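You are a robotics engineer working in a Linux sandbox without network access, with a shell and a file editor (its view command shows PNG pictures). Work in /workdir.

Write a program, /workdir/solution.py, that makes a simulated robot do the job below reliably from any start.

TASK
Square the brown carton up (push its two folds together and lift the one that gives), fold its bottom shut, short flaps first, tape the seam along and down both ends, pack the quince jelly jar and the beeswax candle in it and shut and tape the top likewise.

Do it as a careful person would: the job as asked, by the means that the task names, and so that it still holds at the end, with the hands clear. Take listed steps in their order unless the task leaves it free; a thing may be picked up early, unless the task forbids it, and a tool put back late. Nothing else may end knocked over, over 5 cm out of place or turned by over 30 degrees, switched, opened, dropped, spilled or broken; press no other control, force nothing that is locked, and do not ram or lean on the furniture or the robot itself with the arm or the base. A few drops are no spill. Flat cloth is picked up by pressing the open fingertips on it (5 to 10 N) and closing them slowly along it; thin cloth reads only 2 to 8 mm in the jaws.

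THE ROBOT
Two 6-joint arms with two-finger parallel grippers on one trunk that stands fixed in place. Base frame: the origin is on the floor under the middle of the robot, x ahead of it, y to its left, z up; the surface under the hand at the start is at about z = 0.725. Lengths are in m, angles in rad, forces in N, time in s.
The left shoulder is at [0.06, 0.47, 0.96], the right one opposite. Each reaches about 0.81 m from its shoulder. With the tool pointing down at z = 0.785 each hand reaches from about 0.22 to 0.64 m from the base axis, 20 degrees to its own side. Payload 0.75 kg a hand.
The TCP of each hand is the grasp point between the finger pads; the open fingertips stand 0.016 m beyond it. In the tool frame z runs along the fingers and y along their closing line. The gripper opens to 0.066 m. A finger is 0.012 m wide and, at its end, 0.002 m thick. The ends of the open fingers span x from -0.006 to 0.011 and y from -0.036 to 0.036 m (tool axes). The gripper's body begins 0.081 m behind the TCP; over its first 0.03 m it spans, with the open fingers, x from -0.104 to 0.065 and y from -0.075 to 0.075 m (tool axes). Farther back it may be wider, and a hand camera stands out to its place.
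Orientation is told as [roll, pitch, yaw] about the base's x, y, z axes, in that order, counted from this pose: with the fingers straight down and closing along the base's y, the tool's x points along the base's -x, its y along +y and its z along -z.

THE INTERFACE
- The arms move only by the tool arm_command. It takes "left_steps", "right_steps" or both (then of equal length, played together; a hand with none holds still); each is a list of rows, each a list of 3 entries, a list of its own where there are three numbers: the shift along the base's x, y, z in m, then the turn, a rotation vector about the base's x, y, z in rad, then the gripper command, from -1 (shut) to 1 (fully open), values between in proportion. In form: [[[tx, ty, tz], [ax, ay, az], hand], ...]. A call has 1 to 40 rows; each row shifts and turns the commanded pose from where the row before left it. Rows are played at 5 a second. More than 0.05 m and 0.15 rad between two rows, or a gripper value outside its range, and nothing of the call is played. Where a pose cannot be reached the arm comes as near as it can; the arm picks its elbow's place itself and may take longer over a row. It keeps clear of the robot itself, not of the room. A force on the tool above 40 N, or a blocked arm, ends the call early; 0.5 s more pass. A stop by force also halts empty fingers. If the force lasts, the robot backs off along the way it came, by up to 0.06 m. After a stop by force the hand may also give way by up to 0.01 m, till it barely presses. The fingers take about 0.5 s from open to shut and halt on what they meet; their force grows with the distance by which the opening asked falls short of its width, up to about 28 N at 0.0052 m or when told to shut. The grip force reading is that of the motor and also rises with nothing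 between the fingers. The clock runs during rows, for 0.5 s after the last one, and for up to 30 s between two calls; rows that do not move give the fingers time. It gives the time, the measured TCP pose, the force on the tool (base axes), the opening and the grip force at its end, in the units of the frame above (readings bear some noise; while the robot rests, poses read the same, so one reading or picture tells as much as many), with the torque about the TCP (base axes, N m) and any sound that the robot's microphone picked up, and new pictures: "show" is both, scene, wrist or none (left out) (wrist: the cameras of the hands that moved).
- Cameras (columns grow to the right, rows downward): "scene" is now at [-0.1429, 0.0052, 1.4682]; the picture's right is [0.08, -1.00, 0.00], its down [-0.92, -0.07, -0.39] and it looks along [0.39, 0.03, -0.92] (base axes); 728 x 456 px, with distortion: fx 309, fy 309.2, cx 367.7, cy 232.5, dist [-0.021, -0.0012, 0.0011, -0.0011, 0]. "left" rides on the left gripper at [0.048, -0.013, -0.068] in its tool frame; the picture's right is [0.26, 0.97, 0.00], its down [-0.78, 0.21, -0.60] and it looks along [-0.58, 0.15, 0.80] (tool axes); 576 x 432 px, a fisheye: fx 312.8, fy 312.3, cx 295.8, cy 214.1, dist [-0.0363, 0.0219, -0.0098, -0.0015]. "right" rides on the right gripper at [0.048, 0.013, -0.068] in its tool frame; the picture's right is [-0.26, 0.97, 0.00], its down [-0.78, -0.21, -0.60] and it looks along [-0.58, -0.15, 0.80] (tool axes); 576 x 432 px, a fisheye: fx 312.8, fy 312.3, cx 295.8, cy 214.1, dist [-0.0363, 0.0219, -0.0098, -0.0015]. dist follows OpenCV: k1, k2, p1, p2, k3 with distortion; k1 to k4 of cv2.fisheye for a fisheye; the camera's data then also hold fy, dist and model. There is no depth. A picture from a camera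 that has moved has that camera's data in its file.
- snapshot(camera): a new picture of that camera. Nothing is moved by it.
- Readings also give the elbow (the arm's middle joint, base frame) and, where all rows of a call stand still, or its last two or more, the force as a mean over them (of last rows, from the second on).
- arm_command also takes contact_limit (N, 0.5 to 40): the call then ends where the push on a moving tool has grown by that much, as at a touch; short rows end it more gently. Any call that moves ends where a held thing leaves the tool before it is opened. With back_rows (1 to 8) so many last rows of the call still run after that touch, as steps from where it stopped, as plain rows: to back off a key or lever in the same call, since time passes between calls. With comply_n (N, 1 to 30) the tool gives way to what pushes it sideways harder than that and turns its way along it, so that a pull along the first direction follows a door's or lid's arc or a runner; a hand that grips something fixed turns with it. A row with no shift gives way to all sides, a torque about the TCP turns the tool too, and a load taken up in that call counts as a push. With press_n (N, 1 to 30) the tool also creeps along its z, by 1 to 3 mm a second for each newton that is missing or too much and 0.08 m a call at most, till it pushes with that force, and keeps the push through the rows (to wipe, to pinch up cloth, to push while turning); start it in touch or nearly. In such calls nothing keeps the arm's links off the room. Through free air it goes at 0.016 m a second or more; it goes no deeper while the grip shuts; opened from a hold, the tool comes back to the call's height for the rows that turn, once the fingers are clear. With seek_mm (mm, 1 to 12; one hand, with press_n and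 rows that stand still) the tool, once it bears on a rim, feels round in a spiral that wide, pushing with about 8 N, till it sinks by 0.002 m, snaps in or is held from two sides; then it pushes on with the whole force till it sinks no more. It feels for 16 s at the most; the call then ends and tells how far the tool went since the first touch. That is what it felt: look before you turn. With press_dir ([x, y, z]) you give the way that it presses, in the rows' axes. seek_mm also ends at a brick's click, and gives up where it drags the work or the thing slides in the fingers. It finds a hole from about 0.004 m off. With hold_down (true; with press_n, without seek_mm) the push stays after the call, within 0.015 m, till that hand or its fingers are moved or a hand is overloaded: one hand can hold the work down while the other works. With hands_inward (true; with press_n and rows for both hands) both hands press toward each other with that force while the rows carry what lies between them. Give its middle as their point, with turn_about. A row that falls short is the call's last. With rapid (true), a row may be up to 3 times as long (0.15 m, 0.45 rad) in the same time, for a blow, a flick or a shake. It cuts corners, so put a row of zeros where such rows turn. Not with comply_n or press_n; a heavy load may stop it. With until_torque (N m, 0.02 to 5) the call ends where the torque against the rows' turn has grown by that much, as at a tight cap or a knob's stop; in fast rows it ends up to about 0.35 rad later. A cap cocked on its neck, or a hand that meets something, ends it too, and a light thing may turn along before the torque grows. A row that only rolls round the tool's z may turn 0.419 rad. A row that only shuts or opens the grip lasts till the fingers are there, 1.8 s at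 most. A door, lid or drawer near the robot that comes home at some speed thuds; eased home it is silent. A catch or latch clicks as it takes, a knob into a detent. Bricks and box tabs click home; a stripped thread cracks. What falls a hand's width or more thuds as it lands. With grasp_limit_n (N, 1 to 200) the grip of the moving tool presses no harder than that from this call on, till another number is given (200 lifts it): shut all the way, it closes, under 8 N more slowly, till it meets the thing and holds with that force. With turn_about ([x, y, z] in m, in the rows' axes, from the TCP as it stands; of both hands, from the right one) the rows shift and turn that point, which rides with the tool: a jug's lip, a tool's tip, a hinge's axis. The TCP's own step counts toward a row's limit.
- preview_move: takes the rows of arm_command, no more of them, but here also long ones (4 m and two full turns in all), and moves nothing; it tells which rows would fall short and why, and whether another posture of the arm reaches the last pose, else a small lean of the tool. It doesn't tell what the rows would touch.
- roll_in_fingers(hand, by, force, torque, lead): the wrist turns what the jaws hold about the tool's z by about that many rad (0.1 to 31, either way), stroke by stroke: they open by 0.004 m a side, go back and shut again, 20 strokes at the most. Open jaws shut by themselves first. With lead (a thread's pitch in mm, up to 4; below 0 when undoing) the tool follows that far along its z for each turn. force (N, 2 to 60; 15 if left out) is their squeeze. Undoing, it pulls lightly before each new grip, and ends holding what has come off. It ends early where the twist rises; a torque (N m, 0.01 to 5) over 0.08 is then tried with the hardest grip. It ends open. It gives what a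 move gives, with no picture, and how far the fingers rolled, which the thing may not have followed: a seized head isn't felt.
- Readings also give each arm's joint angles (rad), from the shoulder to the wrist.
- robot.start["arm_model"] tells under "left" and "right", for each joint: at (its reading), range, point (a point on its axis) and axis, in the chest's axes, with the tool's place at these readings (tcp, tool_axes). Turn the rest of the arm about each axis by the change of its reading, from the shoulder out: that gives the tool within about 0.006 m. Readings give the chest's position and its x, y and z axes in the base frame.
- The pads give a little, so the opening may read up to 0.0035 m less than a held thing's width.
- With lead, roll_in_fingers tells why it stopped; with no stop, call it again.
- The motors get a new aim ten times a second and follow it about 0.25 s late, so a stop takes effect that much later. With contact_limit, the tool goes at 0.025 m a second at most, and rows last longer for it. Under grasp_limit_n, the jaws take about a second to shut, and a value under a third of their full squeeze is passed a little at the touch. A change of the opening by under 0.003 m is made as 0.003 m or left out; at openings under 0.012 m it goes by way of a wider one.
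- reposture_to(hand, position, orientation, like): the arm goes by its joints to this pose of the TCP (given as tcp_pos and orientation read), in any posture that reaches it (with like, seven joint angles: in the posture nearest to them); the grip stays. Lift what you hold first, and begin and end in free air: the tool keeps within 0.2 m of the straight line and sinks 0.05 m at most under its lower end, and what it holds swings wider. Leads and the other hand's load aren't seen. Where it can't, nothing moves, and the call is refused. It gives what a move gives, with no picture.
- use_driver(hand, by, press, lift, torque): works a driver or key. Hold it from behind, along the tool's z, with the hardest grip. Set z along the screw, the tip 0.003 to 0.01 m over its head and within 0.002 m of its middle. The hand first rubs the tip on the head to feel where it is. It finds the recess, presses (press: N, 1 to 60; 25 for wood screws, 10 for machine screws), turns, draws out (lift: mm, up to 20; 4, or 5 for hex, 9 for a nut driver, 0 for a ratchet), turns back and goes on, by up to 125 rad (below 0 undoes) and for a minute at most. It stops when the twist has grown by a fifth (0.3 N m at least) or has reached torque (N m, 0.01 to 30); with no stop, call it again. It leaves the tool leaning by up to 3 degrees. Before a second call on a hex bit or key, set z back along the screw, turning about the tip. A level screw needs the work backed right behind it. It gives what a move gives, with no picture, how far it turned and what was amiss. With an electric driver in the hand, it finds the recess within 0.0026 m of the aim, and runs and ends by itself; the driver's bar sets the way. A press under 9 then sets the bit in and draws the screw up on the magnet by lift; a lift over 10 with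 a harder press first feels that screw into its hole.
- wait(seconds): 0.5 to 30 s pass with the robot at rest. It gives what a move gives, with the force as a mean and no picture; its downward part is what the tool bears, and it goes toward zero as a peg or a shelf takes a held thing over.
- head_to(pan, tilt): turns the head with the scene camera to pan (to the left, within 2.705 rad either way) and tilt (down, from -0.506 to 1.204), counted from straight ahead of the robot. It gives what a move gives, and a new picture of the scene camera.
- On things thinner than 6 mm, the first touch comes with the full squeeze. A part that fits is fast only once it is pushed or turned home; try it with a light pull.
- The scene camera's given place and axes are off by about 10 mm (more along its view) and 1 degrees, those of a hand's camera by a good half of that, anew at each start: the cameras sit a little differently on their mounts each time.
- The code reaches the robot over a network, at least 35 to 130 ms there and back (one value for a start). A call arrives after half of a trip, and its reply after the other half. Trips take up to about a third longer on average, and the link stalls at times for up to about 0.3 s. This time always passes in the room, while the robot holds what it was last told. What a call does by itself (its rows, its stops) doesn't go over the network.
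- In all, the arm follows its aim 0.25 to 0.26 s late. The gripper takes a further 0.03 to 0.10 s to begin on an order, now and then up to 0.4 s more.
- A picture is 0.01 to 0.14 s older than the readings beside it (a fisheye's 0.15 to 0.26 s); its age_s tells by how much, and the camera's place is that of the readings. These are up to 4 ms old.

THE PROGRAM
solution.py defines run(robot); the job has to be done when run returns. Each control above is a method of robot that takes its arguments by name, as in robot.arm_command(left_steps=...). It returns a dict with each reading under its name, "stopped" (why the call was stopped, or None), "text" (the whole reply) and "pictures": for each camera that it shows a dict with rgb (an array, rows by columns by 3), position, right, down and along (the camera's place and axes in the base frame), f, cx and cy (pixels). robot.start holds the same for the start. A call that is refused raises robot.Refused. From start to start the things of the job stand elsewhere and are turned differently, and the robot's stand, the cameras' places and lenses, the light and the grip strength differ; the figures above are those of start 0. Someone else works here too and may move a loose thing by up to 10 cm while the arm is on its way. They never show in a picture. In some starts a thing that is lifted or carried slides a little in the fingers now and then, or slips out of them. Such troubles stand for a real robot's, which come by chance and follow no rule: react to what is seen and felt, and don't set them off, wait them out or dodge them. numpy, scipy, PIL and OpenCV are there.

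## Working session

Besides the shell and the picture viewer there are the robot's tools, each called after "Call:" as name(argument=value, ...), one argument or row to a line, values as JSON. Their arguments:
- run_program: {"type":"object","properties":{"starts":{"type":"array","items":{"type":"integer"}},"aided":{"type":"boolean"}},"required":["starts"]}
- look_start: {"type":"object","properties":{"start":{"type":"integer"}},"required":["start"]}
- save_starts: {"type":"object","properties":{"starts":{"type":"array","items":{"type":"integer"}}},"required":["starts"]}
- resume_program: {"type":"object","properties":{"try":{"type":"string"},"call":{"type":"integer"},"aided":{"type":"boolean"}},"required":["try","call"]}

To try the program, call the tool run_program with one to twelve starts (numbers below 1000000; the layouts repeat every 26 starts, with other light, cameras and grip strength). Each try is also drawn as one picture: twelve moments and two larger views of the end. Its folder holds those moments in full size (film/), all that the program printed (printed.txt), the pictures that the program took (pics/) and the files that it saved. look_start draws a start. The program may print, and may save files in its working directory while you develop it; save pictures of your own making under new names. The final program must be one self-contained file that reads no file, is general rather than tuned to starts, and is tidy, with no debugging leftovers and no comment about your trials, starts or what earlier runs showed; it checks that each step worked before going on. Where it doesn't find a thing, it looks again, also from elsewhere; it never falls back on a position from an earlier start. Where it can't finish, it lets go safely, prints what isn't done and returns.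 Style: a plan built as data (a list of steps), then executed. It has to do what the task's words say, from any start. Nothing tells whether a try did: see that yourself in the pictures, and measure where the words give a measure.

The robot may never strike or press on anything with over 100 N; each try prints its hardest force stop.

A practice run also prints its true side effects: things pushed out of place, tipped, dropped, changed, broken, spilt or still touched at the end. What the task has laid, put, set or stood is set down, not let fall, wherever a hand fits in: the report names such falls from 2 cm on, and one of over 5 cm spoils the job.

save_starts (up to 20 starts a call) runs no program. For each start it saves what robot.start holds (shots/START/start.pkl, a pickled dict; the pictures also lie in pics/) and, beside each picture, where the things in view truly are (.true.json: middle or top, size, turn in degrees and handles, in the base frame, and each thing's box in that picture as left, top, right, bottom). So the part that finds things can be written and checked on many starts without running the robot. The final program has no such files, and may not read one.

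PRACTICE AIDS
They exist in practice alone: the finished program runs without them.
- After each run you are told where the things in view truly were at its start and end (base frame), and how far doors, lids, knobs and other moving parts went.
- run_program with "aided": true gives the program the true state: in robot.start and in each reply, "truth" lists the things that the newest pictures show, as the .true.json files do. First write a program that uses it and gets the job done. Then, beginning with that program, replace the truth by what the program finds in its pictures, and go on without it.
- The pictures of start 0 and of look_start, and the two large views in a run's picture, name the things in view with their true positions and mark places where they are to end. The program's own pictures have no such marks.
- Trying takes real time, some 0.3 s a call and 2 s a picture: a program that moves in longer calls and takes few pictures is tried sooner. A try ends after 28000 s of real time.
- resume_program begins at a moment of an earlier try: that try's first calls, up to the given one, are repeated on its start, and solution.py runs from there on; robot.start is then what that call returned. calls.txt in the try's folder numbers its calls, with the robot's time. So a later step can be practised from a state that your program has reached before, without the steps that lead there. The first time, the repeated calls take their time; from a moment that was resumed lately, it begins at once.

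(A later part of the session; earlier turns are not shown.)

```bash
cd /workdir/dev; cat eye2.py; cat tt.py; python3 tt.py 089_start22 955 1045 | cut -c1-170 | head -90
```

```text
TABLE_COLOUR, TAPE = np.float32([230, 190, 145]), .048


def ramp(values, nought, one):
    return np.clip((values - nought) / (one - nought), 0, 1).astype(np.float32)


class Scene(View):
    """A view with its colours balanced on the table, and with maps of its edges' strength and slant."""

    def __init__(self, picture, mount):
        super().__init__(picture, mount)
        smooth = blurred(self.rgb, .7)
        table = pixels(smooth, self.project(grid(np.linspace(.26, .62, 40), np.linspace(-.5, .5, 80), [TABLE])[None]))[0]
        wood = (table[:, 0] > 1.05 * table[:, 1]) & (table[:, 0] > .6 * np.percentile(table[:, 0], 97))
        red, green, blue = np.moveaxis(smooth * (TABLE_COLOUR / np.median(table[wood], 0) if wood.sum() > 20 else 1), -1, 0)
        self.light = red + green + blue
        self.warm, self.green = (red - blue) / (self.light + 40), (green - red) / (self.light + 40)
        grey = (np.abs(self.warm - .02) < .06) & (np.abs(self.green + .02) < .035) & (self.light < 500)
        _, parts, sizes, _ = cv2.connectedComponentsWithStats(cv2.morphologyEx(grey.astype(np.uint8), cv2.MORPH_OPEN, np.ones((4, 4), np.uint8)))
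        self.robot = ((parts > 0) & (sizes[parts, cv2.CC_STAT_AREA] > 160)).astype(np.uint8)
        hidden = cv2.dilate(self.robot, np.ones((6, 6), np.uint8)).astype(np.float32)
        down, right = np.gradient(np.dstack([np.log(self.light + 60), 5 * self.warm, 3 * self.green]), axis=(0, 1))
        slant = blurred(np.dstack([(right * right - down * down).sum(-1), 2 * (right * down).sum(-1)]), .8)
        energy = np.linalg.norm(slant, axis=-1, keepdims=True) + 1e-9
        slant *= np.log1p(energy / .02 ** 2) ** .6 / energy * (1 - hidden[..., None])
        fine = np.dstack([slant, hidden]).astype(np.float32)
        self.maps = fine, blurred(fine, 1.3), blurred(fine, 2.5)
        self.colours = {'green': ramp(self.green, 0, .05), 'sage': ramp(self.green, -.05, -.01), 'orange': ramp(self.warm, .19, .25),
                        'pale': ramp(self.warm, .36, .26) * ramp(self.green, .04, .01),
                        'black': ramp(self.warm, .2, .14) * ramp(self.green, .05, .02) * ramp(self.light, 340, 250),
                        'white': ramp(self.warm, .1, .07) * ramp(self.green, .02, 0) * ramp(self.light, 450, 520)}

    def hue(self, colour, points):
        """For rows of points: what share of them has this colour."""
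        return pixels(self.colours[colour], self.project(points)).mean(-1)

    def edginess(self, points, tangents, level):
        """For rows of points on edges: how well the picture bears each out, and how far it is hidden."""
        uv, n = self.across(points, tangents)
        a, b, hidden = np.moveaxis(pixels(self.maps[level], uv), -1, 0)
        return a * (n[..., 0] ** 2 - n[..., 1] ** 2) + 2 * b * n[..., 0] * n[..., 1], hidden


def climb(score, start, spread, levels=(2, 2, 1, 1, 1, 0, 0, 0, 0, 0, 0, 0), count=160):
    """The best parameters near start. score takes rows of them and how blurred a picture to use."""
    draw, mean, cov = np.random.default_rng(0), np.array(start, float), np.diag(np.square(spread) + 1e-12)
    for level in levels:
        tried = mean + draw.standard_normal((count, len(mean))) @ np.linalg.cholesky(cov).T
        best = tried[np.argsort(-score(tried, level))[:count // 8]] - mean
        mean, cov = mean + best.mean(0), .25 * cov + .75 * best.T @ best / len(best)
    return mean


def peaks(tried, scores, apart, count):
    """The best few rows that lie apart from each other."""
    found = []
    for _ in range(count):
        found.append(tried[scores.argmax()])
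        scores = np.where((np.abs(tried - found[-1]) < apart).all(1), -np.inf, scores)
    return found


def grid(*axes):
    return np.stack(np.meshgrid(*axes), -1).reshape(-1, len(axes))


class CartonModel:
    """The carton's panels and edges, as sums of its axes u, d and t, its walls' normals and its flaps' ways."""

    def __init__(self, carton):
        self.stance = carton.stance
        u, d, t, short, long, *flaps = np.eye(9)
        other_shut = carton.stance == 'upright' or (carton.stance == 'lying' and carton.taped)
        self.panels, lines = [], []
        for i, (side, is_long) in enumerate(((-1, 0), (1, 0), (-1, 1), (1, 1))):
            way, half, out = (u, LONG / 2, side * long) if is_long else (d, WIDE / 2, side * short)
            middle = side * (WIDE / 2 * d if is_long else LONG / 2 * u) + CARD / 2 * out
            corner = middle - half * way - WALL / 2 * t
            self.panels.append((corner, 2 * half * way, WALL * t))
            if is_long:
                lines += [(corner + k * LONG * u + CARD / 2 * (2 * k - 1) * short, WALL * t, 1) for k in (0, 1)]
            ends = (1, flaps[i], carton.flaps[i] > .3), (-1, -out if other_shut else -t, other_shut)
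            for end, flap, folded in ends:
                inset = 0 if is_long else .004
                hinge, width = middle + end * (WALL / 2 - inset) * t - (half - .002) * way, 2 * (half - .002) * way
                lines.append((hinge, width, 1 if folded else .4))
                if end > 0 or not other_shut:
                    self.panels.append((hinge, width, FLAP * flap))
                    lines += [(hinge, FLAP * flap, 1), (hinge + width, FLAP * flap, 1), (hinge + FLAP * flap, width, 1)]
        if carton.taped and carton.stance != 'lying':
            for edge in (-TAPE / 2 * d, TAPE / 2 * d):
                start = edge + (WALL + CARD) / 2 * t - (LONG / 2 + CARD) * u
                lines += [(start, (LONG + 2 * CARD) * u, 1), (start, -3 * CELL * t, 1)]
        samples = [(a + k * b, b / np.abs(b).max(), weight) for a, b, weight in lines
                   for n in [int(np.abs(b).max() / .011)] for k in (np.arange(n) + .5) / n]
        self.points, self.tangents, self.weights = map(np.array, zip(*samples))

    def axes(self, rows):
        """rows: x, y, yaw, angle, and the folds of the short flaps, the near one and the far one."""
        x, y, yaw, angle, *folds = (column[:, None] for column in np.atleast_2d(rows).T)
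        u, level = np.cos(yaw) * X + np.sin(yaw) * Y, np.cos(yaw) * Y - np.sin(yaw) * X
        up = Z + 0 * u
        long, t, z = (up, -level, CARD + WIDE / 2 * np.sin(angle)) if self.stance == 'lying' else (level, up, HEIGHT[self.stance])
        d, short = np.cos(angle) * u + np.sin(angle) * long, np.sin(angle) * u - np.cos(angle) * long
        flaps = [np.cos(fold) * t - np.sin(fold) * out for fold, out in zip([folds[0]] + folds, (-short, short, -long, long))]
        return (x * X + y * Y + (TABLE + z) * Z)[:, None], np.stack([u, d, t, short, long] + flaps, 1)

    def in_view(self, row, eye):
        """Which of the edges' points no panel hides."""
        centre, axes = (a[0] for a in self.axes(row))
        points, seen = centre + self.points @ axes, True
        rays = eye - points
        for corner, a, b in np.array(self.panels) @ axes:
            normal = np.cross(a, b)
            far = (centre + corner - points) @ normal / (rays @ normal + 1e-12)
            on = (points + far[:, None] * rays - centre - corner) @ np.linalg.pinv([a, b])
            seen &= ~((far > .003) & (np.abs(on - .5) < .5).all(1))
        return seen

    def scorer(self, scene, row, every=1):
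        """Scores rows of parameters by the edges that are in view at this one."""
        k = np.flatnonzero(self.in_view(row, scene.place))[::every]

        def score(rows, level, hidden_worth=.4):
            centre, axes = self.axes(rows)
            edge, hidden = scene.edginess(centre + self.points[k] @ axes, self.tangents[k] @ axes, level)
            return (edge + hidden_worth * hidden) @ self.weights[k] / self.weights[k].sum()
        return score

    def fit(self, scene, row, spread):
        row = climb(self.scorer(scene, row, 2), row, spread, (2, 1, 1, 1, 0, 0))
        row = climb(self.scorer(scene, row), row, .3 * spread, (0,) * 6)
        return self.scorer(scene, row)(row, 0)[0], row

    def sheared(self, row, angle, side):
        """The row with another angle, the near or the far wall staying in its place."""
        new = row + np.r_[0, 0, 0, angle, 0, 0, 0]
        new[:2] += side * WIDE / 2 * (self.axes(new)[1][0, 1] - self.axes(row)[1][0, 1])[:2]
        return new


def find_carton(scene, prior, rigid=False):
    """The carton, in the stance of prior and within a hand's width of it, and how well it fits.
    If rigid, it keeps the shape of prior."""
    model, folds = CartonModel(prior), prior.flaps[1:]
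    loose = np.where((folds > .3) & (folds[1] < 1.4), .1, .02) * (prior.stance != 'lying')

    def best(starts):
        fits = [model.fit(scene, row, np.r_[.004, .004, .035, np.r_[.04 * (row[3] > .1), loose] * (not rigid)]) for row in starts]
        return max(fits, key=lambda fit: fit[0])[1]
    angles = rad([2, 25, 50, 70, 88]) if prior.stance == 'lying' and not prior.taped else rad([80, 89, 98])
    starts, shifts = [prior.row], np.arange(-.128, .129, .008)
    for angle in [prior.angle] if rigid else angles:
        tried = grid(prior.x + shifts, prior.y + shifts, prior.yaw + rad(np.arange(-42, 43, 6)), [angle], *folds[:, None])
        scores = model.scorer(scene, tried[len(tried) // 2], 3)(tried, 2)
        starts += peaks(tried, scores, np.r_[.02, .02, .2, np.ones(4)], 2)
    row = best(starts)
    if row[3] > .1 and not rigid:
        row = best([row] + [model.sheared(np.r_[row[:4], folds], angle, side) for angle in (-.12, .12) for side in (-1, 1)])
    return prior.but(x=row[0], y=row[1], yaw=row[2], angle=max(row[3], rad(2))), model.scorer(scene, row)(row, 0)[0]
"""python3 tt.py RUN t0 t1 : true roller in the true carton's frame"""
import sys, pickle, glob
exec(''.join(open(f).read() for f in ('head.py','kin.py','model.py')))
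src = open('dbg2.py').read(); exec(src[:src.index('def _report')])
def felt(r, o, A, c):
    q = np.delete(r['right_joint angles'], 2); p, R, J = links('right', q)
    w = np.r_[r['right_ft_force'], r['right_ft_torque']] + 4.4 * np.r_[Z, np.cross(o + A @ GUN_MASS - p, Z)]
    sig = np.array([.3, 3, 2, .26, .5, .08]); out = []
    for n in (c.u, Z):
        a = J.T @ np.r_[n, np.cross(o - p, n)] / sig; out.append(a @ (J.T @ w / sig) / (a @ a))
    return out + [J.T @ w]
def rows(run, t0=0, t1=1e9):
    L = pickle.load(open(glob.glob('/workdir/runs/' + run + '*')[0] + '/log.pkl', 'rb'))
    for n, kw, r in L:
        if not r.get('truth') or 'right_tcp_pos' not in r: continue
        T = {t['name'].replace('brown carton ', ''): t for t in r['truth']}
        c = true_carton(T); g = T.get('green tape gun')
        if not c or not g or c.stance == 'lying' or g['tilt'] < 50: continue
        R = Rot.from_euler('xyz', r['right_orientation']).as_matrix() @ DOWNWARD
        d = unit(np.array(g['centre']) - g['handles'][0]); z = unit(np.cross(d, -R[:, 1])); x = rot(-z * np.arcsin(.185)) @ d; y = np.cross(z, x)
        if not (t0 <= r['clock'] <= t1): continue
        o, A = true_gun(g, R); x, y, z = A.T; v = o - c.top
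        yield dict(t=r['clock'], n=len(kw.get('right_steps', [])), along=-v @ c.u * 1e3, side=v @ c.d * 1e3, z=v[2] * 1e3, lean=np.degrees(np.arcsin(x @ c.u)), roll=np.degrees(np.arcsin(x @ c.d)),
                   twist=np.degrees(np.arcsin(z @ c.u)), jaw=np.degrees(np.arcsin(z @ R[:, 1])), pry=np.degrees(np.arcsin(x @ R[:, 1])), swivel=np.degrees(np.arcsin(x @ R[:, 2])), F=np.array(r['right_ft_force']) @ np.array([-c.u, c.d, Z]).T,
                   op=r['right_opening'], felt=felt(r, o, A, c), M=np.array(r['right_ft_torque']) @ np.array([x, y, z]).T, arm=(np.array(r['right_tcp_pos']) - o) @ np.array([x, y, z]).T * 1e3, heard=r.get('heard') or '', c=c, FL=r['left_ft_force'][2], gf=r['right_grasp_force'], stop=(r.get('stopped') or '')[:30])
if __name__ == '__main__':
    for w in rows(sys.argv[1], float(sys.argv[2]), float(sys.argv[3])):
        if float(sys.argv[2]) <= w['t'] <= float(sys.argv[3]) and (w['n'] > 1 or w['heard'] or len(sys.argv) > 4):
            print('%5.1f al%5.0f sd%3.0f z%4.0f lean%3.0f roll%3.0f tw%3.0f jaw%3.0f pry%3.0f sw%3.0f Fu%5.1f Fz%5.1f op%5.1f L%3.0f box %3.0f %3.0f %3.0f' % (w['t'], w['along'], w['side'], w['z'], w['lean'], w['roll'], w['twist'], w['jaw'], w['pry'], w['swivel'], *w['felt'][:2], w['op'] * 1e3, w['FL'], w['c'].x * 1e3, w['c'].y * 1e3, np.degrees(w['c'].yaw)), w['heard'], w['stop'])
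956.0 al   77 sd -9 z  12 lean 56 roll -0 tw  3 jaw -2 pry -5 sw 45 Fu  3.0 Fz  4.5 op 21.7 L 20 box 431 -46 -37 rip 
957.2 al   85 sd -8 z  12 lean 56 roll -0 tw  3 jaw -2 pry -5 sw 45 Fu  3.2 Fz  5.0 op 21.7 L 20 box 431 -46 -37  
958.5 al   94 sd -8 z  12 lean 56 roll -0 tw  3 jaw -2 pry -5 sw 45 Fu  2.9 Fz  4.7 op 21.7 L 20 box 431 -46 -37 rip 
959.7 al  101 sd -7 z  12 lean 56 roll -0 tw  3 jaw -3 pry -5 sw 45 Fu  3.3 Fz  4.4 op 21.7 L 20 box 431 -46 -37  
960.7 al  123 sd -8 z  -5 lean 51 roll -0 tw  1 jaw -1 pry -3 sw 46 Fu  1.0 Fz -0.3 op 21.7 L 21 box 431 -46 -37  
962.5 al  120 sd -5 z  23 lean 54 roll  0 tw  3 jaw -2 pry -3 sw 45 Fu -0.1 Fz -0.6 op 21.7 L 19 box 431 -46 -37  
964.3 al  139 sd -4 z  32 lean 53 roll  1 tw  2 jaw -1 pry -3 sw 45 Fu  0.3 Fz -0.6 op 21.7 L 19 box 431 -46 -37  
966.0 al  137 sd  2 z  11 lean 54 roll  2 tw  5 jaw -1 pry -3 sw 46 Fu -0.3 Fz  0.2 op 21.7 L 20 box 431 -46 -37  
969.2 al  111 sd  2 z   6 lean 55 roll  1 tw  4 jaw -1 pry -3 sw 45 Fu -3.1 Fz -0.9 op 21.7 L 18 box 431 -46 -37  
970.4 al  111 sd  1 z   6 lean 54 roll  1 tw  4 jaw -1 pry -2 sw 45 Fu -4.5 Fz -1.3 op 21.9 L 20 box 431 -46 -37  
971.6 al  111 sd  1 z   6 lean 53 roll  2 tw  5 jaw -1 pry -1 sw 45 Fu -4.8 Fz -1.5 op 21.9 L 18 box 431 -46 -37  
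972.8 al  110 sd  3 z   7 lean 52 roll  2 tw  5 jaw -0 pry -1 sw 45 Fu -5.2 Fz -1.0 op 22.0 L 19 box 431 -46 -37  
974.3 al  111 sd  1 z   7 lean 51 roll  2 tw  3 jaw  1 pry  2 sw 44 Fu -4.3 Fz -3.1 op 23.0 L 18 box 431 -46 -37  
975.1 al   73 sd -2 z  13 lean 55 roll -1 tw  1 jaw  1 pry  2 sw 44 Fu -0.4 Fz  1.6 op 22.6 L 20 box 431 -46 -37 snap 
976.4 al   69 sd -2 z  12 lean 57 roll -1 tw  2 jaw  1 pry  0 sw 44 Fu  1.0 Fz  2.3 op 22.0 L 19 box 431 -46 -37  
977.6 al   60 sd -2 z  13 lean 60 roll -1 tw  2 jaw  1 pry -3 sw 44 Fu  1.5 Fz  2.6 op 21.7 L 19 box 431 -46 -37  
978.8 al   52 sd -2 z  13 lean 62 roll -1 tw  3 jaw  0 pry -4 sw 43 Fu  0.9 Fz  3.8 op 21.7 L 19 box 431 -46 -37 rip 
980.0 al   46 sd -2 z  12 lean 64 roll -1 tw  2 jaw  1 pry -6 sw 43 Fu  1.3 Fz  5.1 op 21.7 L 18 box 431 -46 -37  
981.2 al   37 sd -4 z  13 lean 67 roll -1 tw  3 jaw  0 pry -8 sw 42 Fu  0.6 Fz  5.8 op 21.9 L 18 box 431 -46 -37 rip 
982.5 al   31 sd -4 z  12 lean 69 roll -1 tw  3 jaw  1 pry -9 sw 42 Fu  1.8 Fz  6.0 op 22.2 L 19 box 431 -46 -37  
983.7 al   25 sd -4 z  14 lean 71 roll -1 tw  3 jaw -0 pry-11 sw 42 Fu  0.7 Fz  7.0 op 22.8 L 18 box 431 -46 -37  
986.2 al   67 sd -5 z  13 lean 63 roll -0 tw  3 jaw  0 pry -8 sw 42 Fu  1.7 Fz  1.9 op 22.0 L 20 box 431 -46 -37  
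987.6 al   80 sd -5 z  26 lean 58 roll -0 tw  3 jaw  0 pry -4 sw 43 Fu -0.4 Fz -0.6 op 21.7 L 21 box 431 -46 -37  
988.8 al   54 sd -6 z  39 lean 57 roll -0 tw  2 jaw  0 pry -4 sw 43 Fu -0.8 Fz -0.5 op 21.7 L 19 box 431 -47 -37  
992.5 al   68 sd -5 z  13 lean 53 roll  1 tw  4 jaw -0 pry -4 sw 44 Fu  1.0 Fz  2.3 op 21.7 L 20 box 431 -47 -37  
993.5 al   65 sd -3 z  13 lean 54 roll  1 tw  4 jaw -0 pry -4 sw 43 Fu  1.4 Fz  4.2 op 21.7 L 18 box 431 -47 -37 rip 
995.2 al   68 sd -5 z  13 lean 56 roll  1 tw  4 jaw -0 pry -5 sw 43 Fu  2.7 Fz  4.0 op 21.7 L 20 box 431 -47 -37  
996.4 al   76 sd -5 z  13 lean 56 roll  1 tw  5 jaw -1 pry -5 sw 44 Fu  2.8 Fz  3.9 op 21.7 L 19 box 431 -47 -37 rip 
997.7 al   85 sd -5 z  12 lean 55 roll  1 tw  5 jaw -0 pry -5 sw 44 Fu  2.7 Fz  4.0 op 21.7 L 20 box 431 -47 -37  
998.9 al   93 sd -5 z  13 lean 56 roll  1 tw  4 jaw -0 pry -5 sw 43 Fu  3.0 Fz  4.3 op 21.7 L 19 box 431 -47 -37  
1000.1 al  102 sd -5 z  12 lean 55 roll  0 tw  4 jaw -0 pry -5 sw 43 Fu  1.9 Fz  3.3 op 21.7 L 20 box 431 -47 -37  
1001.1 al  118 sd -8 z  -1 lean 53 roll  0 tw  3 jaw -0 pry -4 sw 43 Fu -0.2 Fz -0.4 op 21.7 L 20 box 431 -47 -37  
1002.9 al  118 sd -3 z  27 lean 55 roll  1 tw  4 jaw  0 pry -4 sw 44 Fu -1.2 Fz -0.7 op 21.7 L 20 box 431 -47 -37  
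1004.8 al  135 sd  0 z  35 lean 55 roll  2 tw  4 jaw  0 pry -4 sw 44 Fu  0.8 Fz -0.4 op 21.7 L 19 box 431 -47 -37  
1007.1 al  137 sd  3 z   7 lean 53 roll  2 tw  5 jaw  0 pry -4 sw 44 Fu  0.7 Fz  0.2 op 21.7 L 19 box 431 -47 -37  
1009.3 al  117 sd  4 z  -9 lean 50 roll  1 tw  4 jaw  0 pry  0 sw 44 Fu -3.5 Fz -2.3 op 22.2 L 19 box 431 -47 -37  
1010.3 al  118 sd  3 z -14 lean 48 roll  1 tw  3 jaw  2 pry  2 sw 44 Fu -3.2 Fz -2.1 op 22.6 L 18 box 431 -47 -37  
1011.4 al  118 sd  2 z -15 lean 48 roll  0 tw  3 jaw  2 pry  2 sw 43 Fu -4.8 Fz -3.3 op 22.6 L 19 box 431 -47 -37  
1014.2 al  104 sd -0 z  12 lean 55 roll -0 tw  2 jaw  3 pry  3 sw 43 Fu  0.3 Fz -0.1 op 23.0 L 20 box 431 -47 -37 rip 
1015.5 al   82 sd -1 z  12 lean 57 roll -1 tw  2 jaw  3 pry  2 sw 43 Fu -1.3 Fz  1.2 op 22.4 L 19 box 431 -47 -37  
1016.7 al   74 sd -1 z  12 lean 60 roll -1 tw  2 jaw  3 pry  0 sw 43 Fu  0.4 Fz  2.5 op 22.2 L 20 box 431 -47 -37  
1017.9 al   69 sd -2 z  12 lean 61 roll -1 tw  2 jaw  3 pry -1 sw 42 Fu  0.7 Fz  2.8 op 22.0 L 21 box 431 -47 -37  
1019.1 al   62 sd -4 z  12 lean 63 roll -2 tw  1 jaw  3 pry -3 sw 41 Fu  0.8 Fz  3.2 op 21.9 L 19 box 431 -47 -37  
1020.3 al   55 sd -6 z  12 lean 65 roll -2 tw  1 jaw  3 pry -5 sw 40 Fu  1.2 Fz  3.6 op 21.7 L 19 box 431 -47 -37 rip 
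1021.5 al   48 sd -9 z  13 lean 68 roll -3 tw  1 jaw  2 pry -6 sw 39 Fu  1.4 Fz  4.6 op 21.9 L 18 box 431 -47 -37  
1022.8 al   41 sd -8 z  13 lean 70 roll -3 tw  1 jaw  3 pry -8 sw 39 Fu  1.2 Fz  5.3 op 21.9 L 18 box 431 -47 -37  
1024.0 al   34 sd -9 z  12 lean 72 roll -3 tw  1 jaw  2 pry -9 sw 38 Fu  2.1 Fz  5.9 op 22.4 L 17 box 431 -47 -37 rip 
1025.2 al   30 sd -9 z  12 lean 74 roll -3 tw  1 jaw  2 pry-10 sw 37 Fu  2.0 Fz  7.0 op 22.6 L 19 box 431 -47 -37  
1027.6 al   69 sd -5 z  13 lean 67 roll -1 tw  2 jaw  2 pry -9 sw 40 Fu  1.4 Fz  2.0 op 22.2 L 20 box 431 -47 -37  
1032.1 al  163 sd  7 z  27 lean 23 roll  2 tw  9 jaw -3 pry  1 sw 46 Fu -0.2 Fz -0.9 op 22.0 L 21 box 431 -47 -37 rip 
1034.9 al  124 sd-125 z  30 lean 11 roll  2 tw 10 jaw -5 pry  0 sw 45 Fu -0.6 Fz  0.3 op 22.0 L 20 box 431 -47 -37 snap 
```

```bash
cd /workdir/dev; cat p.sh; grep -n "near end of the top" -A70 ../runs/089_start22/printed.txt | cut -c1-170 | head -110
```

```text
#!/bin/bash
# p.sh RUN [pattern] : printed output, shortened
f=$(ls -d /workdir/runs/$1* | head -1); g=$f/log.txt; [ -f $g ] || g=$f/printed.txt; cat $g | sed 's/  */ /g; s/np.float64//g' | cut -c1-${W:-150} | grep -E "${2:-.}"
```

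```bash
cd /workdir/dev; cat eye3.py; cat t36.py; cat dbg.py dbg2.py logwrap.py
```

```text
class Rod:
    """A round rod or, with a higher power, a boxy one, along the last of its axes. colours: of its side and its ends."""

    def __init__(self, centre, size, colours, axes=np.eye(3), power=2):
        self.centre, self.half, self.colours, self.axes, self.power = np.array(centre), np.array(size) / 2, colours, axes, power
        turn = np.linspace(0, 2 * np.pi, int(np.clip(size[0] * 500, 14, 48)), endpoint=False) + .1
        ring = np.c_[np.cos(turn), np.sin(turn), 0 * turn]
        self.ring = ring / np.linalg.norm(ring, power, axis=1, keepdims=True) * self.half @ axes.T
        self.end, self.along = self.half[2] * axes[:, 2], np.linspace(-.9, .9, 2 + int(size[2] / .007))[:, None]

    def holds(self, points):
        q = np.abs((points - self.centre) @ self.axes) / (self.half - .0008)
        return (np.linalg.norm(q[..., :2], self.power, axis=-1) < 1) & (q[..., 2] < 1)

    def edges(self, eye):
        """Points of the rims and of the outline seen from the eye, and their tangents."""
        way = np.cross(self.axes[:, 2], eye - self.centre) @ self.axes * self.half
        outline = np.sign(way) * np.abs(way) ** (1 / (self.power - 1))
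        outline = outline / np.linalg.norm(outline, self.power) * self.half @ self.axes.T
        round_ = np.roll(self.ring, 1, 0) - np.roll(self.ring, -1, 0)
        points = [self.ring + self.end, self.ring - self.end, self.along * self.end + outline, self.along * self.end - outline]
        tangents = np.vstack([round_, round_, np.tile(self.end, (2 * len(self.along), 1))])
        return self.centre + np.vstack(points), tangents / np.linalg.norm(tangents, axis=1, keepdims=True)

    def patches(self):
        sides = [(self.ring[::2, None] + half * self.end).reshape(-1, 3) for half in np.array_split(.8 * self.along, 2)]
        ends = np.vstack([k * self.ring[::2] + end * self.end for k in (.5, .82) for end in (-1, 1)])
        return [(self.centre + points, self.colours[i // 2]) for i, points in enumerate(sides + [ends]) if self.colours[i // 2]]


def unhidden(points, eye, rods):
    rays = (eye - points) / np.linalg.norm(eye - points, axis=1, keepdims=True)
    path = points + np.arange(0, .16, .002)[:, None, None] * rays
    return ~np.any([rod.holds(path).any(0) for rod in rods], 0)


def rods_scorer(scene, rods, pose, row, hiders=(), strict=False):
    """Scores rows of parameters by the edges and colours that are in view at this one. pose gives their origins and axes.
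    If strict, no colour may be wanting."""
    origin, axes = (a[0] for a in pose(np.array([row])))

    def in_view(points):
        return unhidden(points, eye, rods) & unhidden(origin + points @ axes.T, scene.place, [*hiders, BOARD_ROD])
    eye = (scene.place - origin) @ axes
    points, tangents = (np.vstack(a) for a in zip(*[rod.edges(eye) for rod in rods]))
    points, tangents = (a[in_view(points)] for a in (points, tangents))
    patches = [(spots[seen], colour) for rod in rods for spots, colour in rod.patches() for seen in [in_view(spots)] if seen.sum() > 2]

    def score(rows, level, hidden_worth=.4):
        origin, axes = pose(rows)
        origin, axes = origin[:, None], axes.transpose(0, 2, 1)
        edge, hidden = scene.edginess(origin + points @ axes, tangents @ axes, level)
        hues = np.array([scene.hue(colour, origin + spots @ axes) for spots, colour in patches])
        return ((edge + hidden_worth * hidden).mean(1) + 1.5 * hues.mean(0)) * (ramp(hues.min(0), 0, .6) if strict else 1)
    return score


BOARD_ROD = Rod([(BOARD[0] + BOARD[1]) / 2, 0, BOARD[3] - .005], [BOARD[1] - BOARD[0], 2 * BOARD[2], .01], (None, None), power=40)
GUN_ROLL = np.array([-.1055, .059, -.001])
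GUN = [Rod(GUN_ROLL, [.105, .105, .049], ('orange', 'orange')),
       Rod(GUN_ROLL, [.072, .072, .052], (None, 'sage')),
       Rod([0, 0, 0], [.024, .024, .052], (None, 'black')),
       Rod([-.231, .033, 0], [.034, .02, .125], ('green', 'green'), Ry(np.pi / 2), 4)]
ITEMS = {JAR: [Rod([0, 0, .0535], [.047, .047, .024], ('orange', 'orange')),
               Rod([0, 0, .021], [.047, .047, .042], (None, None)),
               Rod([0, 0, .027], [.048, .048, .027], ('pale', None))],
         CANDLE: [Rod([0, 0, .0275], [.046, .046, .055], ('orange', 'orange'))]}


def on_level(z):
    """Makes poses of rows of x, y and yaw."""
    return lambda rows: (np.c_[rows[:, :2], np.full(len(rows), z)], Rot.from_rotvec(rows[:, 2:] * Z).as_matrix())


def circle(radius, count=16):
    return radius * np.array([heading(a) for a in np.arange(count) * 2 * np.pi / count])


def find_gun(scene):
    """The gun that lies on the table, and how well it fits."""
    pose, spots = on_level(TABLE + .029), grid(np.arange(.2, .7, .006), np.arange(-.62, .1, .006), [TABLE + .054])
    core, roll = (scene.hue(c, spots[:, None] + circle(r)) for c, r in (('green', .026), ('orange', .044)))
    middle = spots[(core + roll).argmax()]

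    def about_roll(rows):
        origin, axes = pose(rows)
        return origin - axes @ (GUN_ROLL * [1, 1, 0]), axes
    rows = grid(middle[:1], middle[1:2], rad(np.arange(-180, 180, 10)))
    row = rows[rods_scorer(scene, GUN, about_roll, rows[18])(rows, 2).argmax()]
    score = rods_scorer(scene, GUN, about_roll, row)
    row = climb(score, row, [.005, .005, .09], (2, 1, 1, 0, 0, 0, 0), 80)
    return Spot(about_roll(row[None])[0][0] + Rz(row[2]) @ GUN_MASS, row[2]), score(row[None], 0, 0)[0]


def find_held_gun(scene, roller, axes, hand, hiders):
    """The gun's roller and axes near the given ones, and how well they fit.
    It lies flat between the pads, but may have swivelled there, and the wrist may have rolled within its play."""
    spread = np.array([.006, .0035, .005, .06, .11, .13])
    pivot, level = axes.T @ (hand.p - roller), rot(np.cross(hand.R[:, 1], axes[:, 1])) @ axes

    def pose(rows):
        turned = Rot.from_rotvec(rows[:, 3:] @ hand.R.T).as_matrix() @ level
        return hand.p + rows[:, :3] @ hand.R.T - turned @ pivot, turned

    def fit(row, share, levels):
        likeness = rods_scorer(scene, GUN, pose, row, hiders)

        def score(rows, level):
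            return likeness(rows, level) - .02 * ((rows / spread) ** 2).sum(1)
        row = climb(score, row, share * spread, levels)
        return score(row[None], 0)[0], row
    starts = (0, 0), (-.14, 0), (.14, 0), (0, -.17), (0, .17)
    row = max((fit(np.r_[0, 0, 0, 0, start], .7, (2, 2, 1, 1, 1, 0)) for start in starts), key=lambda fit: fit[0])[1]
    quality, row = fit(row, .3, (1, 0, 0, 0, 0, 0, 0))
    return tuple(a[0] for a in pose(row[None])), quality


def find_item(scene, name, around=(.45, .27), reach=.26):
    """A thing that stands on the tray or on the table, and how well it fits."""
    def scorer(row, z):
        return rods_scorer(scene, ITEMS[name], on_level(z), row, strict=True)

    def fit(row):
        z = TRAY if scene.hue('green', np.r_[row[:2], TRAY] + circle(.035)[None])[0] > .25 else TABLE
        score = scorer(row, z)
        row = climb(score, row, [.004, .004, 0], (1, 1, 0, 0, 0), 64)
        return Spot(np.r_[row[:2], z]), score(row[None], 0, 0)[0]
    shifts = np.arange(-reach, reach, .006)
    tried = grid(around[0] + shifts, around[1] + shifts, [0])
    return max(map(fit, peaks(tried, scorer(np.r_[around[:2], 0], TRAY)(tried, 1), [.02, .02, 1], 5)), key=lambda fit: fit[1])
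"""dataset of held-gun pictures, and the chain of estimates on it"""
from vh import *
src = open('dbg2.py').read(); exec(src[src.index('def true_gun'):src.index('def _report')])
src = open('dbg.py').read(); exec(src[src.index('def _unpack'):src.index('np.set_print')])
def build(runs):
    D = []
    for run in runs:
        S = pickle.load(open(f'/workdir/runs/{run}/states.pkl', 'rb'))
        for p in pics(run):
            if p['call'] != 'snapshot': continue
            r = p['last']; k = min(S, key=lambda t: abs(t - r['clock'])); job = _unpack(S[k]['job'])
            g = p['truth'].get('green tape gun')
            if job['in_hand'] is None or not g or g['tilt'] < 50: continue
            R = Rot.from_euler('xyz', r['right_orientation']).as_matrix() @ DOWNWARD
            keep = '/workdir/held/%s_%s' % (run, os.path.basename(p['file']))
            os.makedirs('/workdir/held', exist_ok=True); os.system('cp %s %s; cp %s %s' % (p['file'], keep, p['file'][:-4] + '.json', keep[:-4] + '.json'))
            D.append(dict(run=run, t=r['clock'], file=keep, p=np.array(r['right_tcp_pos']), R=R, carton=S[k]['job']['carton'], mount=S[k]['mount'], true=true_gun(g, R), index=S[k]['index'],
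                          fresh=np.allclose(job['in_hand'][0], gun_in_hand(SWIVEL)[0]), M=np.array(r['right_ft_torque']) @ R, op=r['right_opening'], F=S[k]['arms']['goal']['right'][3][:3]))
    return D
def chain(D, say=True):
    E = []
    for d in D:
        if d['fresh']: ih = gun_in_hand(SWIVEL)
        box = _unpack(d['carton']); p, R = d['p'], d['R']
        hider = Rod(box.top - .085 * Z, [LONG + 2 * CARD, WIDE + 2 * CARD, .17], (None, None), Rz(box.yaw), 40)
        prior = p + R @ ih[0], R @ ih[1]
        seen, q = find_held_gun(Scene(load(d['file']), d['mount']), *prior, Way(p, R) if NEW else p, [hider])
        if q < 1.6: seen = prior
        ih = R.T @ (seen[0] - p), R.T @ seen[1]
        o, A = d['true']; e = np.r_[(seen[0] - o) @ A * 1e3, np.degrees(rvec(A.T @ seen[1]))]; E.append(e)
        n = gun_in_hand(SWIVEL); tr = np.degrees(rvec(R.T @ A @ n[1].T)); g = (R.T @ (o + A @ GUN_GRIP - p)) * 1e3
        if say: print(d['run'][4:], '%5.1f i%2d' % (d['t'], d['index']), 'F%2.0f' % np.linalg.norm(d['F']), 'Mz%5.2f' % d['M'][2], 'true tool rot', tr.round(), 'grip', g.round(), 'q %.2f err' % q, e.round())
    return np.array(E)
NEW = 'hand' in find_held_gun.__code__.co_varnames
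if __name__ == '__main__':
    if not os.path.exists('/workdir/held/D.pkl'): D = build(['087_start9', '087_start2', '087_start4', '087_start21']); pickle.dump(D, open('/workdir/held/D.pkl', 'wb'))
    D = pickle.load(open('/workdir/held/D.pkl', 'rb')); D = [d for d in D if d['run'].endswith(tuple(sys.argv[1].split(',')))]
    t = time.time(); E = chain(D, len(sys.argv) > 2); print(len(D), 'time', time.time() - t, 'mean', E.mean(0).round(1), 'rms', np.sqrt((E ** 2).mean(0)).round(1), '90%', np.percentile(abs(E), 90, axis=0).round(1))
import pickle, copy, traceback
STATES, MOCK, OPT = {}, False, globals().get('OPT', {})
def _pack(v):
    if isinstance(v, Way): return ('__way', v.p.copy(), v.R.copy(), v.wrench.copy(), v.grip)
    if type(v).__name__ == 'Carton': return ('__carton', {n: getattr(v, n) for n in ('stance', 'x', 'y', 'yaw', 'angle', 'flaps', 'taped')})
    if type(v).__name__ == 'Spot': return ('__spot', v.p.copy(), v.yaw)
    if type(v) is dict: return {k: _pack(x) for k, x in v.items()}
    if type(v) is list: return [_pack(x) for x in v]
    return copy.deepcopy(v)
def _unpack(v):
    if isinstance(v, tuple) and v and isinstance(v[0], str):
        if v[0] == '__way': return Way(v[1], v[2], v[3][:3], v[4], v[3][3:])
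        if v[0] == '__carton': return Carton(**v[1])
        if v[0] == '__spot': return Spot(v[1], v[2])
    if type(v) is dict: return {k: _unpack(x) for k, x in v.items()}
    if type(v) is list: return [_unpack(x) for x in v]
    return v
np.set_printoptions(precision=3, suppress=True, linewidth=200)
_demand = demand
def demand(c, why):
    if not c and MOCK and 'reach' not in why and 'flip' not in why: return
    _demand(c, why)
_Arms = Arms
class Arms(_Arms):
    job = None
    def __init__(s, robot):
        global MOCK
        MOCK = getattr(robot._r, 'mock', 0) is True
        s.T = {}; s.now = {}; s.sounds = []; super().__init__(robot); s.note(robot.start)
    def row(s, h, way):
        if MOCK and OPT.get('stiff'): way = way.moved(grip=way.grip); s.load[h], l = None, s.load[h]; r = super().row(h, way); s.load[h] = l; return r
        return super().row(h, way)
    def note(s, r):
        if r.get('truth'):
            s.now = {t['name'].replace('brown carton ', ''): t for t in r['truth']}; s.T.update(s.now)
        for l in r.get('text', '').split('\n'):
            if 'out of reach' in l: print('   !!!', l[:200])
        if r.get('heard') and set(str(r['heard']).replace(',', ' ').split()) - {'rip', 'snap'}: print('   ))', r['heard'])
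        if r.get('stopped'): print('   STOP', r['stopped'][:110])
        super().note(r)
        if s.job is not None and 'left_tcp_pos' in r:
            STATES[round(s.last['clock'], 1)] = dict(arms=_pack({k: v for k, v in s.__dict__.items() if k not in ('robot', 'last', 'now', 'job', 'T')}), index=s.index,
                job=_pack({k: v for k, v in s.job.__dict__.items() if k not in ('arms', 'eyes')}), mount=getattr(s.job.eyes, 'mount', None))
        return r
    def world(s, **kw):
        if MOCK: s.robot._r.world(**kw)
    def show(s, tag, *hs):
        for h in hs or HANDS:
            a, g = s.at(h), s.goal[h]
            print(tag, h[0], 't', s.last['clock'], *([np.degrees(np.delete(s.last[h + '_joint angles'], 2)).round()] if MOCK else []), 'p', a.p, 'e', np.round((a.p - g.p) * 1000), np.round(np.degrees(rvec(a.R @ g.R.T))), 'F', s.last[h + '_ft_force'], 'op', s.opening(h))
    def snap(s, c='scene', say=True):
        r = s.note(s.robot.snapshot(camera=c))
        if say and r.get('truth'): s.state()
        return r['pictures'][c]
    def state(s):
        T = s.now; g = lambda n: ('%.0f' % (T[n]['now'] + 0.01)) if n in T else '?'
        w = [T[n]['now'] for n in ('left wall', 'right wall') if n in T] + [180 - T[n]['now'] for n in ('back wall',) if n in T]
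        o = ['wall', '%.0f' % w[0] if w else '?']
        for e in ('bottom', 'top'): o += [e[0] + '[' + ' '.join(g(f'{k} {e} flap') for k in ('left', 'right', 'front', 'back')) + ']']
        for n, t in T.items():
            if n == 'brown carton' or (('jar' in n or 'candle' in n) and t['centre'][1] < .2): o.append(f"{n[-3:]} {t['centre']} y{t['yaw']} t{t['tilt']}")
            elif 'tape' in n and 'gun' not in n: o.append(str(t))
        print('   TRUE', *o)
def restore(job, setbacks):
    a = job.arms; a.index = 0
    if 'RESUME' in globals():
        S = pickle.loads(RESUME); a.__dict__.update(_unpack(S['arms'])); job.__dict__.update(_unpack(S['job'])); job.eyes.mount = S['mount']; a.index = S['index']
        if MOCK: a.robot._r.pose = {h: (a.order[h].p, a.order[h].R) for h in HANDS}
    a.job = job; a.index = OPT.get('start', a.index)
    if OPT.get('recover'):
        job.recover(); a.index -= PLAN[a.index].back
    if 'pre' in OPT: exec(OPT['pre'], globals(), {'job': job})
    return a.index
def mark(job, index, setbacks):
    a = job.arms; a.index = index; a.wait(.5); name = PLAN[index].action.__name__ if index < len(PLAN) else 'end'
    STATES[round(a.last['clock'], 1)]['before'] = name
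    print('==== STEP', index, name, 't', a.last['clock'])
    return index == OPT.get('stop')
def setback(job, trouble, setbacks):
    print('   at t', job.arms.last['clock'], ' '.join(f'{f.name}:{f.lineno}' for f in traceback.extract_tb(trouble.__traceback__)[1:]))
    if not MOCK: job.arms.snap()
    return MOCK or sum(setbacks.values()) >= OPT.get('setbacks', 6)
def true_carton(T):
    exs = [s * np.array(T[n]['axis']) for n, s in (('front bottom flap', -1), ('back bottom flap', 1), ('front top flap', 1), ('back top flap', -1)) if n in T]
    eys = [-np.array(T[n]['axis']) for n in ('left wall', 'back wall', 'right wall') if n in T]
    w = [T[n]['now'] for n in ('left wall', 'right wall') if n in T] + [180 - T[n]['now'] for n in ('back wall',) if n in T]
    if not exs or not eys or 'brown carton' not in T: return None
    ex = unit(np.mean(exs, 0)); ey = np.mean(eys, 0); ey = unit(ey - ex * (ey @ ex)); ez = np.cross(ex, ey); th = rad(w[0])
    d = np.cos(th) * ex + np.sin(th) * ez; c = np.array(T['brown carton']['centre']) + .0018 * ez + .0645 * d
    u = ex if ex[1] < 0 else -ex
    if abs(ez[2]) > .99: return Carton('lying', c[0], c[1], np.arctan2(u[1], u[0]), np.arccos(u @ (d if d[2] > 0 else -d)))
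    if abs(ey[2]) > .99: return Carton('inverted' if ey[2] < 0 else 'upright', c[0], c[1], np.arctan2(u[1], u[0]), np.arccos(u @ (d if d @ np.cross(Z, u) > 0 else -d)))
def true_gun(g, R):
    hc = np.array(g['centre']) - g['handles'][0]; d = unit(hc); z = unit(np.cross(d, -R[:, 1])); x = rot(-z * np.arcsin(.185)) @ d; A0 = np.array([x, np.cross(z, x), z]).T
    def f(v):
        A = A0 @ rot(v); yaw = rad(g['yaw'])
        return np.r_[(A @ [.094, .0176, 0] - hc) / .0004, (A[2, 2] - np.cos(rad(g['tilt']))) / .005, (A[1, 0] * np.cos(yaw) - A[0, 0] * np.sin(yaw)) / (.005 * np.hypot(*A[:2, 0]) + 2e-4),
                     (np.abs(A[2]) @ [.307, .125, .058] - np.diff(g['foot_top_z'])[0]) / .001, v / .5]
    A = A0 @ rot(least_squares(f, np.zeros(3), diff_step=None, xtol=1e-4).x)
    return np.array(g['handles'][0]) + A @ [.234, -.034, 0], A
def _report(s, name, f, q):
    T = s.arms.now; e = ''
    if name == 'carton':
        c = true_carton(T)
        if c: e = ('STANCE ' + c.stance if c.stance != f.stance else '') + 'err ' + str(np.r_[(f.x - c.x) * 1e3, (f.y - c.y) * 1e3, np.degrees([f.yaw - c.yaw, f.angle - c.angle])].round())
        print('   seen carton', f.stance, f.c[:2], 'yaw %.0f angle %.0f' % (np.degrees(f.yaw), np.degrees(f.angle)), np.degrees(f.flaps[1:]).round(), 'q %.2f' % q, e)
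        if T: s.arms.state()
    elif name == 'held':
        (o1, A1), (o0, A0) = f
        if 'green tape gun' in T:
            o, A = true_gun(T['green tape gun'], s.arms.at('right').R); e = 'err ' + str(np.round(((o1 if q > 1.6 else o0) - o) @ A1 * 1e3)) + str(np.degrees(rvec(A.T @ A1)).round())
        print('   held q %.2f' % q, 'change', np.round((o1 - o0) @ A0 * 1e3), np.degrees(rvec(A0.T @ A1)).round(), e)
    elif name == 'tape gun':
        if 'green tape gun' in T:
            g = T['green tape gun']; e = 'err %s %.0f tilt %s' % (np.round((f.point(np.array([-.234, .034, 0])) - g['handles'][0]) * 1e3), np.degrees(f.yaw) - g['yaw'], g['tilt'])
        print('   seen gun', f.p, 'yaw %.0f q %.2f' % (np.degrees(f.yaw), q), e)
    else:
        if name in T: e = 'err %s tilt %s' % (np.round((f.p - T[name]['centre'])[:2] * 1e3), T[name]['tilt'])
        print('   seen', name, f.p, 'q %.2f' % q, e)
Eyes.report = _report


import pickle as _pk
_run = run
class _Log:
    def __init__(s, r):
        s._r = r; s.start = r.start; s.Refused = r.Refused; s.log = [('start', {}, s._strip(r.start))]
    def _strip(s, r):
        r = dict(r); r['pictures'] = {c: {k: (v if k != 'rgb' else int(np.asarray(v, np.int64).sum())) for k, v in p.items()} for c, p in (r.get('pictures') or {}).items()}; return r
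    def __getattr__(s, n):
        def f(**kw):
            r = getattr(s._r, n)(**kw); s.log.append((n, kw, s._strip(r))); return r
        return f
def run(robot):
    import sys, traceback
    L = _Log(robot); mock = getattr(robot, 'mock', False) is True
    if mock: return _run(L)
    out = sys.stdout; sys.stdout = open('log.txt', 'w', buffering=1); note = ''
    try: _run(L)
    except Exception as e:
        note = 'EXC %r at %s' % (e, ' '.join(f'{f.name}:{f.lineno}' for f in traceback.extract_tb(e.__traceback__)[2:])); print(note)
    finally:
        sys.stdout = out; _pk.dump(L.log, open('log.pkl', 'wb')); _pk.dump(STATES, open('states.pkl', 'wb'))
        print(*[l[:160] for l in open('log.txt').read().split('\n') if l.startswith(('EXC', '>>', 'Not ', 'Done', 'Setback'))][-12:], sep='\n')
```

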